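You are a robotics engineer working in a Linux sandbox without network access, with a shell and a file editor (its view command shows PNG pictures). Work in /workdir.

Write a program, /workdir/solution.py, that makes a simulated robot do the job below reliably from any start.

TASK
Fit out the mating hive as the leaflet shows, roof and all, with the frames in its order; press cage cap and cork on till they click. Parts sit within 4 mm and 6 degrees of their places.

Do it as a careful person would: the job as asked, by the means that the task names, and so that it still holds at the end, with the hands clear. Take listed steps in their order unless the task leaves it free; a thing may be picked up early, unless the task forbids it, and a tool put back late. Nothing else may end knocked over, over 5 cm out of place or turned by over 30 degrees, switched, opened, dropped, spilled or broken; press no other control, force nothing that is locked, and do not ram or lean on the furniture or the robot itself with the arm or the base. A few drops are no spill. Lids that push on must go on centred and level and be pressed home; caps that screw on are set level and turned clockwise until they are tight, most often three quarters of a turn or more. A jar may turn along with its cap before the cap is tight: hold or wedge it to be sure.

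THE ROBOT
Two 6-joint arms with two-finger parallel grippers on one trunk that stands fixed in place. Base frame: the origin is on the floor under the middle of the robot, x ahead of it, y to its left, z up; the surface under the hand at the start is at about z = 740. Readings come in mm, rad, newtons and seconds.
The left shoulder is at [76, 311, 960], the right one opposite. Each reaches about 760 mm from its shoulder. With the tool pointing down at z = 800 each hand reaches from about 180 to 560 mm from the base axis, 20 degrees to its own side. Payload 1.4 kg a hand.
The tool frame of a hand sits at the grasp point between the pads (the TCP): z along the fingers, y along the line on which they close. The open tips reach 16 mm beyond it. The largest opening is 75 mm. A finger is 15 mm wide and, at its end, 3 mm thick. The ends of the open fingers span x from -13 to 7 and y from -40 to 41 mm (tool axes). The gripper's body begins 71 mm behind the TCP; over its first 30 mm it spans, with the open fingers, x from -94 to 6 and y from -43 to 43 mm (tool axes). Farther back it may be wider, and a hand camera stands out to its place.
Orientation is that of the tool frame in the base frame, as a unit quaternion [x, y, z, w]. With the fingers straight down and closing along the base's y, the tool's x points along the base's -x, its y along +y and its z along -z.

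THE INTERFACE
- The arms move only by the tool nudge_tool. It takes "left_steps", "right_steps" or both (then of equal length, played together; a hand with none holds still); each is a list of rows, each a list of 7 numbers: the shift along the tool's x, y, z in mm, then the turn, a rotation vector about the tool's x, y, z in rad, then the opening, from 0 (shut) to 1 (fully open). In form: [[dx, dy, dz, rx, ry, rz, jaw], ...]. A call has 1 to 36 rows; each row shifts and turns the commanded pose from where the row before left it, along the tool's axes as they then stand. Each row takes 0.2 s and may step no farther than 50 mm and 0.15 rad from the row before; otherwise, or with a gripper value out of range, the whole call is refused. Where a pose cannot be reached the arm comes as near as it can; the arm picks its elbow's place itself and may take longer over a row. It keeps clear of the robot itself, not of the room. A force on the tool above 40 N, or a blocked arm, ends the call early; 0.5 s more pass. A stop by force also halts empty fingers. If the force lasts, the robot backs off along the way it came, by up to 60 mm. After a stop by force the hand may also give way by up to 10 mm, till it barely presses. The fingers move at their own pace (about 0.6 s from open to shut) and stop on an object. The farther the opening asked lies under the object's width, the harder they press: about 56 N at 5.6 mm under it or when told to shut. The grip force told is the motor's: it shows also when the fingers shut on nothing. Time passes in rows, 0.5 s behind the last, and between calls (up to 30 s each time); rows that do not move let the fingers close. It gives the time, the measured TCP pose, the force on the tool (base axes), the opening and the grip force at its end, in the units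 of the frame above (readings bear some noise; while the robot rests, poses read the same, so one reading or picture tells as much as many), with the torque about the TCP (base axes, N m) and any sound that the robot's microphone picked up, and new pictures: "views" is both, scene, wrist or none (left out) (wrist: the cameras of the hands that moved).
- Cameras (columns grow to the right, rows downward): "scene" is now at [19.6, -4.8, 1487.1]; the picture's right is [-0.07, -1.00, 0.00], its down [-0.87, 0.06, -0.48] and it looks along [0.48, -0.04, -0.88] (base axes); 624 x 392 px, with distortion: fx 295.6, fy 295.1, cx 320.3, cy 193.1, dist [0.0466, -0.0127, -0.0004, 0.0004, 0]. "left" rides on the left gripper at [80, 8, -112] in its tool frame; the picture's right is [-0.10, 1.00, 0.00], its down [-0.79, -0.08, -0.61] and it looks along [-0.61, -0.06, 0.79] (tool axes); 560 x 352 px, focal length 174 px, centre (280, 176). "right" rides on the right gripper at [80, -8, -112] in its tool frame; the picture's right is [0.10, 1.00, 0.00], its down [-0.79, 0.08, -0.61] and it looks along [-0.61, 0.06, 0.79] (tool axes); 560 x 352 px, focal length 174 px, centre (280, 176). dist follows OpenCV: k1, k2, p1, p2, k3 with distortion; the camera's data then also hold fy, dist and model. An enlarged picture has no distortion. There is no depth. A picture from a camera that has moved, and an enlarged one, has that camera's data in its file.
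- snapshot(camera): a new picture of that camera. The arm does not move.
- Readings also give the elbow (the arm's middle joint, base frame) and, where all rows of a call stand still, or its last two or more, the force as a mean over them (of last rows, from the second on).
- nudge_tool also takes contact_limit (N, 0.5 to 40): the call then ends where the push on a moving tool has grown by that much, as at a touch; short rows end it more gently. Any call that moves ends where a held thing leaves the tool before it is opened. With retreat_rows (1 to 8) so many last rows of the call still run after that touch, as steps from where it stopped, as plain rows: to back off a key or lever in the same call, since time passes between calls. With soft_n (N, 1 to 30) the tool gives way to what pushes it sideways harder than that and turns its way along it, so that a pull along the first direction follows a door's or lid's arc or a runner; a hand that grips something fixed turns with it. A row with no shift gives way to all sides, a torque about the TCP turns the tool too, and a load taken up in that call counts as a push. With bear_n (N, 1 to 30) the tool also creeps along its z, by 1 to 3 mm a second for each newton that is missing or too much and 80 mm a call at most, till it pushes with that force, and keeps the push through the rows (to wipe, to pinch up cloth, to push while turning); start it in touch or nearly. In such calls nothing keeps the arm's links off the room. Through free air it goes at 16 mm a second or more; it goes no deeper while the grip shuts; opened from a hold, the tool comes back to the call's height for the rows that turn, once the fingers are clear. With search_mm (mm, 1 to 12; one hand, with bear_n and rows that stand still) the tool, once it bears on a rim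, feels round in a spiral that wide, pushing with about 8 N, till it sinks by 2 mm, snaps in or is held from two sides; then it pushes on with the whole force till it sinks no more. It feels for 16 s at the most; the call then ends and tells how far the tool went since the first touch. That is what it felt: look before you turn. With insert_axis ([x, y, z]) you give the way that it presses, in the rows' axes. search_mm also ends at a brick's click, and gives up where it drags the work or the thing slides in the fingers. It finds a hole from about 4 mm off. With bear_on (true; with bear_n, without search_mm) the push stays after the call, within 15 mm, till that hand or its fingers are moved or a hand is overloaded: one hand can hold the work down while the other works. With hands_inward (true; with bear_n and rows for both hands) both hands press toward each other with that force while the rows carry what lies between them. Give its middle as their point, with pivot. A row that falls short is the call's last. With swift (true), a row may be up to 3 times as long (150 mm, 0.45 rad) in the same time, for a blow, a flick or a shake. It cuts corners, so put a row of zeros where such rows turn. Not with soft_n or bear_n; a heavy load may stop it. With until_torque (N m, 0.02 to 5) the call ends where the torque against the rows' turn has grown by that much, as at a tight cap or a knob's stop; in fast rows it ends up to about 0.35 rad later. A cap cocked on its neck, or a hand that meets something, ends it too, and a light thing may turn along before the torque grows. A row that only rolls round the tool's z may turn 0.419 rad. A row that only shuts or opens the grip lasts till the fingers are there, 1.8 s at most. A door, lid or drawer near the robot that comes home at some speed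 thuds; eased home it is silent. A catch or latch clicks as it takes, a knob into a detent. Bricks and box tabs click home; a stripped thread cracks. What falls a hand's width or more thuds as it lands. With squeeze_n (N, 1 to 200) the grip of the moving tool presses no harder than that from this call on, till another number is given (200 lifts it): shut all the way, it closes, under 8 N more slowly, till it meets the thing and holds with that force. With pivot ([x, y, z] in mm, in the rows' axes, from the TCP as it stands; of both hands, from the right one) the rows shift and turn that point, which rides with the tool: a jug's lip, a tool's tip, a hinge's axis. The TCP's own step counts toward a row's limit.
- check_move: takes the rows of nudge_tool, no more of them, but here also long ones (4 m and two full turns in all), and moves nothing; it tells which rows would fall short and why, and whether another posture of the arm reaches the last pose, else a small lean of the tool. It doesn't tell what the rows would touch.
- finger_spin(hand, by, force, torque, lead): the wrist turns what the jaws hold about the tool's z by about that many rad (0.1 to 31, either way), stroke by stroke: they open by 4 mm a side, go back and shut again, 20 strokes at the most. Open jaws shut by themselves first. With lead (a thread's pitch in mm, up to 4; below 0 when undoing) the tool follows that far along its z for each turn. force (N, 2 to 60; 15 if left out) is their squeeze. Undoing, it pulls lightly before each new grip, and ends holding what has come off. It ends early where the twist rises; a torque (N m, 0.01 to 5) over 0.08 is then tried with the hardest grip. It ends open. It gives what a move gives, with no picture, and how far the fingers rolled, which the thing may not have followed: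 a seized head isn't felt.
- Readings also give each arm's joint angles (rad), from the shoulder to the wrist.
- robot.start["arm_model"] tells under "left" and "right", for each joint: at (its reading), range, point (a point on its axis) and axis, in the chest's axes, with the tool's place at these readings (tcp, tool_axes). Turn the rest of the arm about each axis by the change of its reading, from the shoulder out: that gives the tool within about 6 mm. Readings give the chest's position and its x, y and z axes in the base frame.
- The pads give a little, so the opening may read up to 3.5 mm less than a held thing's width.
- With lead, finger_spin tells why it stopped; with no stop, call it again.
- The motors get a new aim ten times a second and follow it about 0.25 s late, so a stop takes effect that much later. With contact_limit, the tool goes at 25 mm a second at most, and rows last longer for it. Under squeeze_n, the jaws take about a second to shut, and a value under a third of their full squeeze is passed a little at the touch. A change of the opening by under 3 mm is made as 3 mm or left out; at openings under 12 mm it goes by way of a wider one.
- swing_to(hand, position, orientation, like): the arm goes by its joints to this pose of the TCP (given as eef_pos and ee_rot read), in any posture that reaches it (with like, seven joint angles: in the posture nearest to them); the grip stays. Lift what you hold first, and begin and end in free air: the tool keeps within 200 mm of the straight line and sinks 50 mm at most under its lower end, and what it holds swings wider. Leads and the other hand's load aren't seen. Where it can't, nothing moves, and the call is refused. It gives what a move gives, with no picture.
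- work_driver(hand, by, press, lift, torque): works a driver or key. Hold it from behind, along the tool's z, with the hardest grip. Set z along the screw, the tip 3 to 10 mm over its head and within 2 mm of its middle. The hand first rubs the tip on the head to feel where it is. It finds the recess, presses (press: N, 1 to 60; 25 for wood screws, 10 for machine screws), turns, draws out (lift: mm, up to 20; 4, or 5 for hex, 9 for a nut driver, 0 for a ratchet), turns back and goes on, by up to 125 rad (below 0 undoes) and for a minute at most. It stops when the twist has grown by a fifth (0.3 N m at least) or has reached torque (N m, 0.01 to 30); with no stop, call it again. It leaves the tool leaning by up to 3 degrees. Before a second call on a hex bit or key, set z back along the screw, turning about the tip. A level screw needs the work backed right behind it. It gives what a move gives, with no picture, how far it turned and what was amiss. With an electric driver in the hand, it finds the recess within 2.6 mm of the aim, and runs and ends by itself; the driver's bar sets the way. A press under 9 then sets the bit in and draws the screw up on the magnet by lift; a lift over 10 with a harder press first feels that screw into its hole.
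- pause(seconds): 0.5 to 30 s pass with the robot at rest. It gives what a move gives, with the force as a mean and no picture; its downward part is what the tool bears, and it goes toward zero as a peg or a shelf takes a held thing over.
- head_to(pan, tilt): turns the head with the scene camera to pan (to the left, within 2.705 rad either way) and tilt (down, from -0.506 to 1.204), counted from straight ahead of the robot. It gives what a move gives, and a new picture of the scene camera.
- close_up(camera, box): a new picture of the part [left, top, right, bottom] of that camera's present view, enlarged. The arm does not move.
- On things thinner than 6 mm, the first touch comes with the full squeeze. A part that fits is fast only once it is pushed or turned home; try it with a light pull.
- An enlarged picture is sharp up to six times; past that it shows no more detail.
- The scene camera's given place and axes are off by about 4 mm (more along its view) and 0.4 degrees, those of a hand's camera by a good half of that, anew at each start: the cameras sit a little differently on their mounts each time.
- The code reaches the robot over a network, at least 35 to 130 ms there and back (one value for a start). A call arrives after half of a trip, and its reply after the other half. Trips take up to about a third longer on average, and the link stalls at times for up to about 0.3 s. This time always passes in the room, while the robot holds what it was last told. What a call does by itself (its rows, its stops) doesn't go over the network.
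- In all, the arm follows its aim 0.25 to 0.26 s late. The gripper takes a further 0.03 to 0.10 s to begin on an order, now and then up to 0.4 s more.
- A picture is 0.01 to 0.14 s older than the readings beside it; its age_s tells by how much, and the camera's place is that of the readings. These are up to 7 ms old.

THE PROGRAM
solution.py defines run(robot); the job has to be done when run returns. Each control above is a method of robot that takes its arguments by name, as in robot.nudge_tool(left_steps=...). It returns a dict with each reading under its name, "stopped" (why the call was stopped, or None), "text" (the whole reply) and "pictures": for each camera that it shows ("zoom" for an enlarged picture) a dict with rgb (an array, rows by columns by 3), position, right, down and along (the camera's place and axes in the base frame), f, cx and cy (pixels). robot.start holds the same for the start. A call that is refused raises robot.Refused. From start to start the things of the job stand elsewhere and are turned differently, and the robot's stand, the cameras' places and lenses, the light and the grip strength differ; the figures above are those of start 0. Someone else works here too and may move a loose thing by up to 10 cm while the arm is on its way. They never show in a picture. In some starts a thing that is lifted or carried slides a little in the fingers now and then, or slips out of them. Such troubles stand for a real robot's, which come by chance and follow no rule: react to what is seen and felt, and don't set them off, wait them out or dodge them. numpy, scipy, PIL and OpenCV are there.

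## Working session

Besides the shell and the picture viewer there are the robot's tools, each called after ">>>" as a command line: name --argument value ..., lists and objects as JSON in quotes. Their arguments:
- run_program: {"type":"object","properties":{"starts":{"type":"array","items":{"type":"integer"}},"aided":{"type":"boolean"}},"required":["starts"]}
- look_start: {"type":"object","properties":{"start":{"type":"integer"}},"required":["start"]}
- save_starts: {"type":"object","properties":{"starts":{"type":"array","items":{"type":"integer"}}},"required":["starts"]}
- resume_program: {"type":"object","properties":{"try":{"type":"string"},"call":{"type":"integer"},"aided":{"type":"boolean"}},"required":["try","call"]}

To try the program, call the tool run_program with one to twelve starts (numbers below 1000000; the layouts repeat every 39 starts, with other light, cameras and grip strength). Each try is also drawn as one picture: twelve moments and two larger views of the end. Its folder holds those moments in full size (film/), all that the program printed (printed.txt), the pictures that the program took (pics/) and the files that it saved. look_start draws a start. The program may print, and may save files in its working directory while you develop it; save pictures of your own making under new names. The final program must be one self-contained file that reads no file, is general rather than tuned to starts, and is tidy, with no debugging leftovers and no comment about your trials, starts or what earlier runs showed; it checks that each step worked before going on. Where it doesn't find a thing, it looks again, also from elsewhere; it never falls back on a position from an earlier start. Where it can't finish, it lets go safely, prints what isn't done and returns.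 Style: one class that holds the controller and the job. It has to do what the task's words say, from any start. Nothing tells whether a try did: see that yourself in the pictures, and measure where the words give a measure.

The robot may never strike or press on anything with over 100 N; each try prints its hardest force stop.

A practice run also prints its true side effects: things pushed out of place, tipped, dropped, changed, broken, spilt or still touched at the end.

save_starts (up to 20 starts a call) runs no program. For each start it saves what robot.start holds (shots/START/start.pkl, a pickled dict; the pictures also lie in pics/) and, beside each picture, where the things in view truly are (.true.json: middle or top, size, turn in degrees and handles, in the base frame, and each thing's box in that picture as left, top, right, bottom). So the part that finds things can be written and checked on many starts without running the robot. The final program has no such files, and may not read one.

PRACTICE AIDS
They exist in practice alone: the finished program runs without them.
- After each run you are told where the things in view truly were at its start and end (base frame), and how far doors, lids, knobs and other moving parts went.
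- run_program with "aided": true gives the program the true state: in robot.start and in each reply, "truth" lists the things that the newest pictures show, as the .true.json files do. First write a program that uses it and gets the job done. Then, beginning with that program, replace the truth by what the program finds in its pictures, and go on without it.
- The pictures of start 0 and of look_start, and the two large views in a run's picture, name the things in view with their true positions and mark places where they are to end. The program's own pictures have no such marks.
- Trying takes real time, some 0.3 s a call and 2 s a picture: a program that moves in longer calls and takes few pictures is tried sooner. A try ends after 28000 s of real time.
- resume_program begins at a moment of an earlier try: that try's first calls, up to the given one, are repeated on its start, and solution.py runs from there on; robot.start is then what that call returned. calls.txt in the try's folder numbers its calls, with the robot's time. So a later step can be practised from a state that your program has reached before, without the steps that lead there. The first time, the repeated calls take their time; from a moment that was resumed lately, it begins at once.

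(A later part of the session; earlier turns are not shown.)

```bash
cd /workdir; wc -l src/*.py; cat src/10_geometry.py src/20_arm.py src/30_shapes.py src/35_steps.py
```

```text
    95 src/10_geometry.py
    88 src/20_arm.py
   178 src/30_shapes.py
    47 src/35_steps.py
   251 src/40_fit.py
   300 src/50_find.py
   302 src/60_plan.py
   256 src/62_slide.py
   133 src/68_control.py
   149 src/70_robot.py
   134 src/72_look.py
   115 src/73_survey.py
   120 src/75_handle.py
    38 src/77_slide.py
   143 src/78_job.py
    60 src/79_run.py
  2409 total
"""Fits out a mating hive with two arms.

Every part is known by its shape. The cameras find the shapes, a planner picks grasps and paths
that keep clear of them, and each step is checked in pictures before the next one begins.
Lengths are in mm, angles in rad, poses are 4x4 matrices (often stacked).
"""
from functools import cache, partial
from itertools import product
from types import SimpleNamespace as Record

import cv2
import numpy as np
from scipy.linalg import expm
from scipy.sparse import csr_matrix
from scipy.sparse.csgraph import dijkstra
from scipy.spatial import ConvexHull
from scipy.spatial.transform import Rotation

X, Y, Z = np.eye(3)
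DEG = np.pi / 180
TABLE = 740.0


# ---------------------------------------------------------------- poses

def pose(place=(0, 0, 0), turn=(0, 0, 0)):
    """Pose from a position and a rotation vector."""
    place, turn = np.broadcast_arrays(np.asarray(place, float), np.asarray(turn, float))
    out = np.zeros(place.shape[:-1] + (4, 4))
    out[..., :3, :3] = Rotation.from_rotvec(turn.reshape(-1, 3).copy()).as_matrix().reshape(place.shape + (3,))
    out[..., :3, 3] = place
    out[..., 3, 3] = 1
    return out


def spin(axis, angle):
    return pose(turn=np.multiply.outer(angle, axis))


def frame_of(place, y_axis, z_axis):
    """Pose from its position and two of its axes."""
    z_axis = unit(z_axis)
    x_axis = unit(np.cross(y_axis, z_axis))
    out = pose(place)
    out[:3, :3] = np.c_[x_axis, np.cross(z_axis, x_axis), z_axis]
    return out


def unit(vector):
    return vector / (np.linalg.norm(vector, axis=-1, keepdims=True) + 1e-12)


def inverse(at):
    return np.linalg.inv(at)


def carry(at, points):
    """Points given in a frame, as seen from outside it."""
    return np.asarray(points) @ np.swapaxes(at[..., :3, :3], -1, -2) + (
        at[..., None, :3, 3] if np.ndim(points) > 1 else at[..., :3, 3])


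def turn_of(at):
    return Rotation.from_matrix(at[..., :3, :3]).as_rotvec()


def heading(at):
    return np.arctan2(at[..., 1, 0], at[..., 0, 0])


def wrap(angle):
    return (angle + np.pi) % (2 * np.pi) - np.pi


def between(start, end, share):
    """Poses part of the way from one pose to another."""
    share = np.asarray(share)[..., None]
    out = start @ pose(turn=share * turn_of(inverse(start) @ end))
    out[..., :3, 3] = start[:3, 3] + share * (end[:3, 3] - start[:3, 3])
    return out


def freedoms(at, spreads):
    """Twists (base axes, as columns) for shifts along and turns about a frame's axes, each of its spread."""
    axes = at[:3, :3]
    twists = np.block([[axes, np.cross(at[:3, 3], axes.T).T], [np.zeros((3, 3)), axes]]) * spreads
    return twists[:, np.asarray(spreads) > 0]


def motion(twist):
    rate = np.zeros((4, 4))
    rate[:3, :3], rate[:3, 3] = np.cross(twist[3:], np.eye(3)).T, twist[:3]
    return expm(rate)


# ---------------------------------------------------------------- the arms

SIDE = {"left": 1, "right": -1}
OTHER = {"left": "right", "right": "left"}
UPPER_ARM, FOREARM, WRIST_LINK, ELBOW_CRANK = 264.0, 252.25, 74.0, 0.24
WRIST_TO_TCP = np.array([44, 0, 166.3])
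JOINT_LOW = np.array([-2.5, -1.536, 0.035, -1.536, -1.536, -2.059])
JOINT_HIGH = np.array([2.5, 2.059, 3.054, 1.536, 1.536, 2.059])
FULL_OPENING = 75.0


def shoulder(hand):
    return np.array([60, 300 * SIDE[hand], 960.0])


def arm_points(hand, q):
    """Shoulder, elbow and the two wrist joints for joint angles (yaw, shoulder, elbow, pitch, lean, roll)."""
    upper = np.pi / 2 - q[..., 1]
    slopes = np.stack([0 * upper, upper, upper + ELBOW_CRANK - q[..., 2], upper - q[..., 2] - q[..., 3]], -1)
    lengths = np.array([20, UPPER_ARM, FOREARM, WRIST_LINK])
    out, up = np.cumsum(lengths * np.cos(slopes), -1), np.cumsum(lengths * np.sin(slopes), -1)
    return shoulder(hand) + np.stack([out * np.cos(q[..., :1]), out * np.sin(q[..., :1]), up], -1)


def forward(hand, q):
    """Tool pose for joint angles."""
    at = (spin(Z, q[..., 0]) @ spin(Y, q[..., 1] + q[..., 2] + q[..., 3] - np.pi) @ spin(X, q[..., 4])
          @ spin(Y, np.pi) @ spin(Z, q[..., 5]))
    at[..., :3, 3] = arm_points(hand, q)[..., 3, :] + at[..., :3, :3] @ WRIST_TO_TCP
    return at


def solve(hand, at):
    """Joint angles for a tool pose, and the room (rad) they leave to the nearest limit; below 0 if out of reach."""
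    axes = at[..., :3, :3]
    wrist = at[..., :3, 3] - axes @ WRIST_TO_TCP - shoulder(hand)
    yaw = np.arctan2(wrist[..., 1], wrist[..., 0])
    cos, sin = np.cos(yaw)[..., None], np.sin(yaw)[..., None]
    ahead, aside = cos * axes[..., 0, :] + sin * axes[..., 1, :], cos * axes[..., 1, :] - sin * axes[..., 0, :]
    slope = np.arctan2(axes[..., 2, 2], ahead[..., 2])
    out = np.hypot(wrist[..., 0], wrist[..., 1]) - 20 - WRIST_LINK * np.cos(slope)
    up = wrist[..., 2] - WRIST_LINK * np.sin(slope)
    stretch = (out ** 2 + up ** 2 - UPPER_ARM ** 2 - FOREARM ** 2) / (2 * UPPER_ARM * FOREARM)
    bend = np.arccos(stretch.clip(-1, 1))
    upper = np.arctan2(up, out) + np.arctan2(FOREARM * np.sin(bend), UPPER_ARM + FOREARM * np.cos(bend))
    q = np.stack([yaw, np.pi / 2 - upper, bend + ELBOW_CRANK, wrap(upper - bend - ELBOW_CRANK - slope),
                  np.arcsin(aside[..., 2].clip(-1, 1)), np.arctan2(aside[..., 0], aside[..., 1])], -1)
    return q, np.minimum(np.minimum(q - JOINT_LOW, JOINT_HIGH - q).min(-1), 1.2 * (1 - stretch))


def joint_twists(hand, q):
    """The twist (base axes, as columns) that each joint gives the tool."""
    at, (base, elbow, pitch, wrist) = forward(hand, q), arm_points(hand, q)
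    aside = np.array([-np.sin(q[0]), np.cos(q[0]), 0])
    axes = np.array([Z, aside, aside, aside, np.cross(aside, unit(pitch - wrist)), at[:3, 2]])
    return np.c_[np.cross([shoulder(hand), base, elbow, pitch, wrist, wrist], axes), axes].T


FINGER = [(x, z, radius) for z, radius, xs in (
    (14.5, 1.5, (4.5, 0, -4.5)), (7, 2, (4, -4, -13)), (-1, 2.7, (3.5, -5, -14, -22)), (-10, 4.2, (2, -9, -20, -30)),
    (-21, 6.8, (0, -13, -26, -39)), (-33, 9.5, (-3, -20, -37, -54)), (-48, 12, (-5, -24, -44, -64, -84))) for x in xs]
HAND = np.array([(x, side * radius, z, radius) for x, z, radius in FINGER for side in (1, -1)]
                + [(x, y, -69, 14) for x in (-6, -31, -57, -82) for y in (-30, 0, 30)]
                + [(-44, 0, z, 32) for z in (-100, -135, -166)] + [(x, 0, -117, 9) for x in (0, 20, 40, 60)]
                + [(-82, 0, -92, 16), (81, 8, -116, 18)], float)
PARTING = np.outer(np.r_[[0.5, -0.5] * len(FINGER), np.zeros(len(HAND) - 2 * len(FINGER))], [0, 1, 0, 0])


def hand_balls(hand, opening):
    """Balls (x, y, z, radius; tool axes) that fill the fingers, the gripper's body and its camera."""
    return (HAND + np.multiply.outer(opening, PARTING)) * [1, SIDE[hand], 1, 1]


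def arm_balls(hand, q):
    """Balls (base frame) that fill the links from the shoulder to the wrist."""
    points = arm_points(hand, q)
    along = [(0, 0.3, 42), (0, 0.55, 42), (0, 0.8, 42), (0, 1, 48), (1, 0.2, 45), (1, 0.4, 42), (1, 0.6, 40),
             (1, 0.8, 38), (1, 1, 42), (2, 0.6, 38)]
    link, share, radius = (np.array(column) for column in zip(*along))
    middle = points[..., link, :] + share[:, None] * (points[..., link + 1, :] - points[..., link, :])
    return np.concatenate([middle, np.broadcast_to(radius[:, None], middle.shape[:-1] + (1,))], -1)


def carry_balls(at, balls):
    middle = carry(at, balls[..., :3])
    return np.concatenate([middle, np.broadcast_to(balls[..., 3:], middle.shape[:-1] + (1,))], -1)


# ---------------------------------------------------------------- shapes of the things
# A shape is a list of convex pieces. Its origin lies in the middle of its foot.

# Lightness and two hues of a face that looks up, counted from the table's; then how much each varies.
COLOURS = {
    "table": (0, 0, 0, 0.22, 0.035, 0.04), "yellow": (0.45, -0.18, 0.13, 0.33, 0.05, 0.09),
    "wood": (0.45, -0.09, -0.05, 0.22, 0.035, 0.045), "ply": (0.46, -0.14, -0.1, 0.22, 0.035, 0.04),
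    "oak": (0.22, -0.03, 0.01, 0.25, 0.04, 0.05), "dark": (-0.45, 0.01, -0.1, 0.3, 0.07, 0.08),
    "comb": (-0.5, 0, 0.15, 0.4, 0.1, 0.12), "green": (0, -0.8, -0.25, 0.4, 0.2, 0.07),
    "white": (0.7, -0.28, -0.29, 0.33, 0.04, 0.05), "red": (-0.1, 0.63, -0.01, 0.22, 0.22, 0.11),
    "cork": (0.43, -0.08, -0.04, 0.17, 0.035, 0.045), "steel": (0.33, -0.21, -0.22, 0.42, 0.09, 0.11),
    "zinc": (0.32, -0.32, -0.33, 0.25, 0.04, 0.05), "paper": (0.7, -0.26, -0.26, 0.3, 0.04, 0.05),
    "lemon": (0.5, -0.16, 0.35, 0.16, 0.05, 0.12), "orange": (0.17, 0.42, 0.29, 0.16, 0.13, 0.13),
    "brown": (-0.38, 0.03, -0.05, 0.22, 0.05, 0.06), "black": (-1.0, -0.05, -0.1, 0.55, 0.15, 0.15)}
SIDE_SHADE = np.array([-0.45, 0.07, 0.09])
PAINT = {name: number for number, name in enumerate(COLOURS)}


def piece(corners, colour):
    corners = np.array(corners, float)
    equations = ConvexHull(corners).equations
    planes = equations[np.unique(equations.round(4) + 0.0, axis=0, return_index=True)[1]]
    touches = np.abs(corners @ planes[:, :3].T + planes[:, 3]) < 0.01
    edges = [(corners[i], corners[j], *planes[touches[i] & touches[j], :3][:2])
             for i in range(len(corners)) for j in range(i) if (touches[i] & touches[j]).sum() > 1]
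    low, high = corners.min(0), corners.max(0)
    return Record(corners=corners, planes=planes, edges=np.array(edges), paint=PAINT[colour],
                  middle=(low + high) / 2, half=(high - low) / 2, round=len(corners) > 16)


def block(xs, ys, zs, colour):
    return [piece(list(product(*[(-v, v) if np.isscalar(v) else v for v in (xs, ys)], zs)), colour)]


def pair(xs, ys, zs, colour, axis):
    """A block and its mirror image across an axis."""
    first = block(xs, ys, zs, colour)
    return first + [piece(first[0].corners * (1 - 2 * axis), colour)]


def drum(rings, colour):
    angles = np.arange(20) * 18 * DEG
    return [piece([(r * np.cos(a), r * np.sin(a), z) for z, r in rings for a in angles], colour)]


def sheet(xs, ys, zs, hole_xs, hole_ys, colour):
    """A board with a square hole."""
    return (block((xs[0], hole_xs[0]), ys, zs, colour) + block((hole_xs[1], xs[1]), ys, zs, colour)
            + block(hole_xs, (ys[0], hole_ys[0]), zs, colour) + block(hole_xs, (hole_ys[1], ys[1]), zs, colour))


def comb_frame(label):
    return (block(9.5, 73, (84, 94), "wood") + block(9.5, 53, (0, 8), "wood") + block(7, 53, (8, 84), "comb")
            + pair(9.5, (53, 59), (0, 84), "wood", Y) + block(9, 34.5, (94, 94.1), label))


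def shape(pieces):
    corners = np.concatenate([p.corners for p in pieces])
    low, high = corners.min(0), corners.max(0)
    return Record(pieces=pieces, edges=np.concatenate([p.edges for p in pieces]),
                  hull=corners[ConvexHull(corners).vertices], middle=(low + high) / 2, half=(high - low) / 2,
                  middles=np.array([p.middle for p in pieces]), halves=np.array([p.half for p in pieces]),
                  round=np.array([p.round for p in pieces]))


TEETH = [(x - 5.5, x + 5.5) for x in -97.7 + 35.1 * np.arange(5)] + [(101, 104.6)]
CAGE_SLOT, CORK_HOLE, PLY = (-27.5, -38.4), (75.0, 38.6), 6.0

SHAPES = {name: shape(pieces) for name, pieces in {
    "box": (block(119, 80, (16, 28), "yellow") + block(46, 80, (0, 6), "oak")
            + pair((46, 119), 80, (0, 16), "yellow", X) + pair((104.6, 119), 80, (28, 135), "yellow", X)
            + pair(104.6, (74.5, 80), (121, 135), "yellow", Y) + block(104.6, (65.5, 80), (28, 121), "yellow")
            + block(104.6, (-80, -65.5), (39, 121), "yellow") + pair((30, 104.6), (-80, -65.5), (28, 39), "yellow", X)
            + pair((34, 48), (-89, -86.5), (19, 62.5), "oak", X) + pair((41.4, 48), (-86.5, -80), (19, 62.5), "oak", X)
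            + [tooth for xs in TEETH for tooth in pair(xs, (65.8, 74.5), (121, 129), "steel", Y)]),
    "guard": (block(40, (-4, 0), (0, 56), "steel") + block(4, (-26, -4), (38, 56), "steel")
              + [piece([(x + 4.2 * np.cos(a), y, 8 + 4.2 * np.sin(a)) for a in np.arange(0.5, 8) * np.pi / 4
                        for y in (-4.1, 0.1)], "black") for x in range(-24, 25, 12)]),
    "landing board": block(45, 39.5, (0, 9), "wood") + block(7, (-37, -23), (9, 26), "wood"),
    "foundation frame": comb_frame("lemon"),
    "brood frame": comb_frame("brown"),
    "honey frame": comb_frame("orange"),
    "feeder": (pair((19.5, 23), 58, (0, 94), "green", X) + pair(19.5, (54.5, 58), (0, 94), "green", Y)
               + pair(23, (58, 73), (84, 94), "green", Y) + block(19.5, 54.5, (0, 3), "green")),
    "float": block(17, 52, (0, 4), "oak") + drum([(4, 5.7), (84, 5.7)], "wood"),
    "crown board": (pair(119, (72.5, 80), (PLY, 30), "wood", Y) + pair((111.5, 119), 72.5, (PLY, 30), "wood", X)
                    + block(111.5, 5.5, (PLY, 28), "wood")
                    + sheet((-119, 119), (-80, 0), (0, PLY), CAGE_SLOT[0] + np.array([-6.5, 6.5]),
                            CAGE_SLOT[1] + np.array([-17.8, 17.8]), "ply")
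                    + sheet((-119, 119), (0, 80), (0, PLY), CORK_HOLE[0] + np.array([-12.5, 12.5]),
                            CORK_HOLE[1] + np.array([-12.5, 12.5]), "ply")),
    "cage": block(6, 17, (0, 56), "white") + block(9, 20, (56, 65), "white") + drum([(65, 5.7), (73, 5.7)], "white"),
    "cap": drum([(0, 9.5), (12, 9.5)], "red"),
    "cork": drum([(0, 12), (10, 12)], "cork") + drum([(10, 17.8), (24, 17.8)], "cork"),
    "roof": (block(129, 90, (0, 42), "yellow") + block(129.5, 90.5, (42, 45), "zinc")
             + block(59, 8.5, (45, 66), "wood")),
    "rack": (block(125, 74, (0, 6), "dark") + pair(125, (63, 74), (84, 94), "dark", Y)
             + pair((115, 125), (63, 74), (6, 84), "dark", X) + pair((115, 125), (-74, -63), (6, 84), "dark", X)),
    "parts block": block(50, 45, (0, 24), "dark"),
    "leaflet": block(210, 1, (0, 297), "paper"),
    "apron": block(60, (-200, -80), (0, 100), "table"),
    "hand": (block((-95, 15), 48, (-110, -50), "dark") + block((-40, 10), 30, (-50, 16), "dark")
             + block((0, 105), 28, (-140, -95), "dark") + block((-90, 0), 45, (-280, -110), "dark")),
    "heap": block(90, 90, (0, 95), "dark"),
    "robot": (block((-200, 196), 416, (872, 888), "dark") + pair((-20, 140), (220, 380), (888, 1000), "dark", Y)
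              + block((-80, 70), 70, (888, 1600), "dark")),
}.items()}
FRAMES = ("foundation frame", "honey frame", "brood frame")
SHAPES |= {kind + " top": shape([part for part in SHAPES[kind].pieces if part.middle[2] > 84]) for kind in FRAMES}

SYMMETRY = {"box": 1, "guard": 1, "landing board": 1, "crown board": 1, "leaflet": 1, "cap": 24, "cork": 24}


def likenesses(kind):
    """The turns about its own upright axis that leave a thing as it was."""
    count = SYMMETRY.get(kind, 2)
    return spin(Z, np.arange(count) * 2 * np.pi / count)


def full_turn(kind, at):
    """The least turn about the upright that leaves a thing in a pose as it was."""
    return 2 * np.pi / (len(likenesses(kind)) if abs(at[2, 2]) > 0.99 else 1)


def resting(kind, up):
    """A thing on the table with one of its own directions pointing up."""
    at = pose(turn=unit(np.cross(up, Z) + 1e-6 * X) * np.arccos(np.clip(up[2], -1, 1)))
    at[:3, 3] = -carry(at, SHAPES[kind].middle) * [1, 1, 0]
    at[2, 3] = TABLE - carry(at, SHAPES[kind].hull)[:, 2].min()
    return at


def unlike(kind, ups, angle):
    """A thing on the table in those of some attitudes that differ from each other by an angle or more."""
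    kept = []
    for up in ups:
        if all((carry(likenesses(kind), up) @ other).max() < np.cos(angle) for other in kept):
            kept.append(up)
    return [resting(kind, up) for up in kept]


@cache
def rests_of(kind):
    """The ways in which a thing lies firmly on the table; it usually stands, and is set down, in the first."""
    form, lean = SHAPES[kind], {"guard": 60, "leaflet": -26.8}.get(kind, 0) * DEG
    masses = form.halves.prod(1)
    rocking = carry(spin(Z, np.arange(8) * 45 * DEG) @ spin(X, 13 * DEG), Z)

    def height(ups):
        return ((masses @ form.middles / masses.sum() - form.hull) @ ups.T).max(0)

    ups = sorted(-ConvexHull(form.hull).equations[:, :3], key=height)
    firm = [up for up in ups if height(rocking @ resting(kind, up)[:3, :3]).min() > height(up)]
    return unlike(kind, [carry(spin(X, -lean), Z), *firm], 15 * DEG)


def leanings(kind):
    """Attitudes all round, for a thing that lies propped on others."""
    return unlike(kind, unit(np.random.default_rng(0).normal(size=(600, 3))), 22 * DEG)


def lies_firmly(thing):
    ups = carry(likenesses(thing.kind), thing.at[2, :3])
    return max((ups @ rest[2, :3]).max() for rest in rests_of(thing.kind)) > np.cos(1.5 * DEG)


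def body(kind, at, name=None):
    return Record(kind=kind, name=name or kind, shape=SHAPES[kind], at=at, base=None)


def middle_of(thing):
    return carry(thing.at, thing.shape.middle)


def corners_of(thing):
    return carry(thing.at, thing.shape.hull)


# ---------------------------------------------------------------- the leaflet's steps

def step(name, base, place, way, gates, push=4, kind=None, lean=0, lag=5.5):
    """A part and its seat on a base.

    way lists offsets from the seat, from where the part is let go outward. At a gate, given by its number
    on the way, a point of the part is about to enter something. push (N) brings the part home. A part that
    stays behind its aim by more than lag has caught on something.
    """
    return Record(name=name, kind=kind or name, base=base, seat=pose(place), gates=gates, push=push, lag=lag,
                  way=pose(np.add(place, way), lean * DEG * X))


def upward(*heights):
    return np.outer(heights, Z)


def frame_step(name, x, kind=None):
    return step(name, "box", (x, 0, 37), upward(0, 18, 103, 116), {1: 84 * Z, 2: 0 * Z}, kind=kind)


CLICKING_PUSH = 33
STEPS = [
    step("landing board", "box", (0, -80.5, 6.4), [(0, 0, 0), (0, -44, 0), (0, -56, 4), (0, -60, 24)], {1: 39.5 * Y}, 5),
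    # The fingers that pick the guard up leave it leaning in the mouth of its guides; its handle takes it home.
    step("guard", "box", (0, -81, 26), [(0, 1.7, 27), (0, 1.7, 42), (0, -10, 49), (0, -28, 57)], {1: 0 * Z}, 10,
         lean=14, lag=9),
    frame_step("foundation frame", -80.2),
    frame_step("brood frame", -45.8),
    frame_step("second brood frame", -9.3, "brood frame"),
    frame_step("honey frame", 25.1),
    frame_step("feeder", 75),
    step("float", "feeder", (0, 0, 3), upward(9, 96, 110), {1: 0 * Z}, 0),
    step("crown board", "box", (0, 0, 135), upward(0, 6, 25), {1: 0 * Z}, 0),
    step("cage", "crown board", (*CAGE_SLOT, PLY - 56), upward(8, 61, 96), {1: 0 * Z}),
    step("cork", "crown board", (*CORK_HOLE, PLY - 10), upward(0, 15, 50), {1: 0 * Z}, CLICKING_PUSH),
    step("cap", "cage", (0, 0, 65), upward(0, 13, 40), {1: 0 * Z}, CLICKING_PUSH),
    step("roof", "box", (0, 0, 127), upward(0, 44, 60), {1: 0 * Z})]


def off_seat(kind, at, seat):
    """How a part lies off its seat, in the seat's axes: the shift of its middle, and its turn."""
    turns, middle = turn_of(inverse(seat @ likenesses(kind)) @ at), SHAPES[kind].middle
    best = np.linalg.norm(turns, axis=1).argmin()
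    return carry(inverse(seat) @ at, middle) - middle, turns[best] * [1, 1, len(turns) < 3]
```

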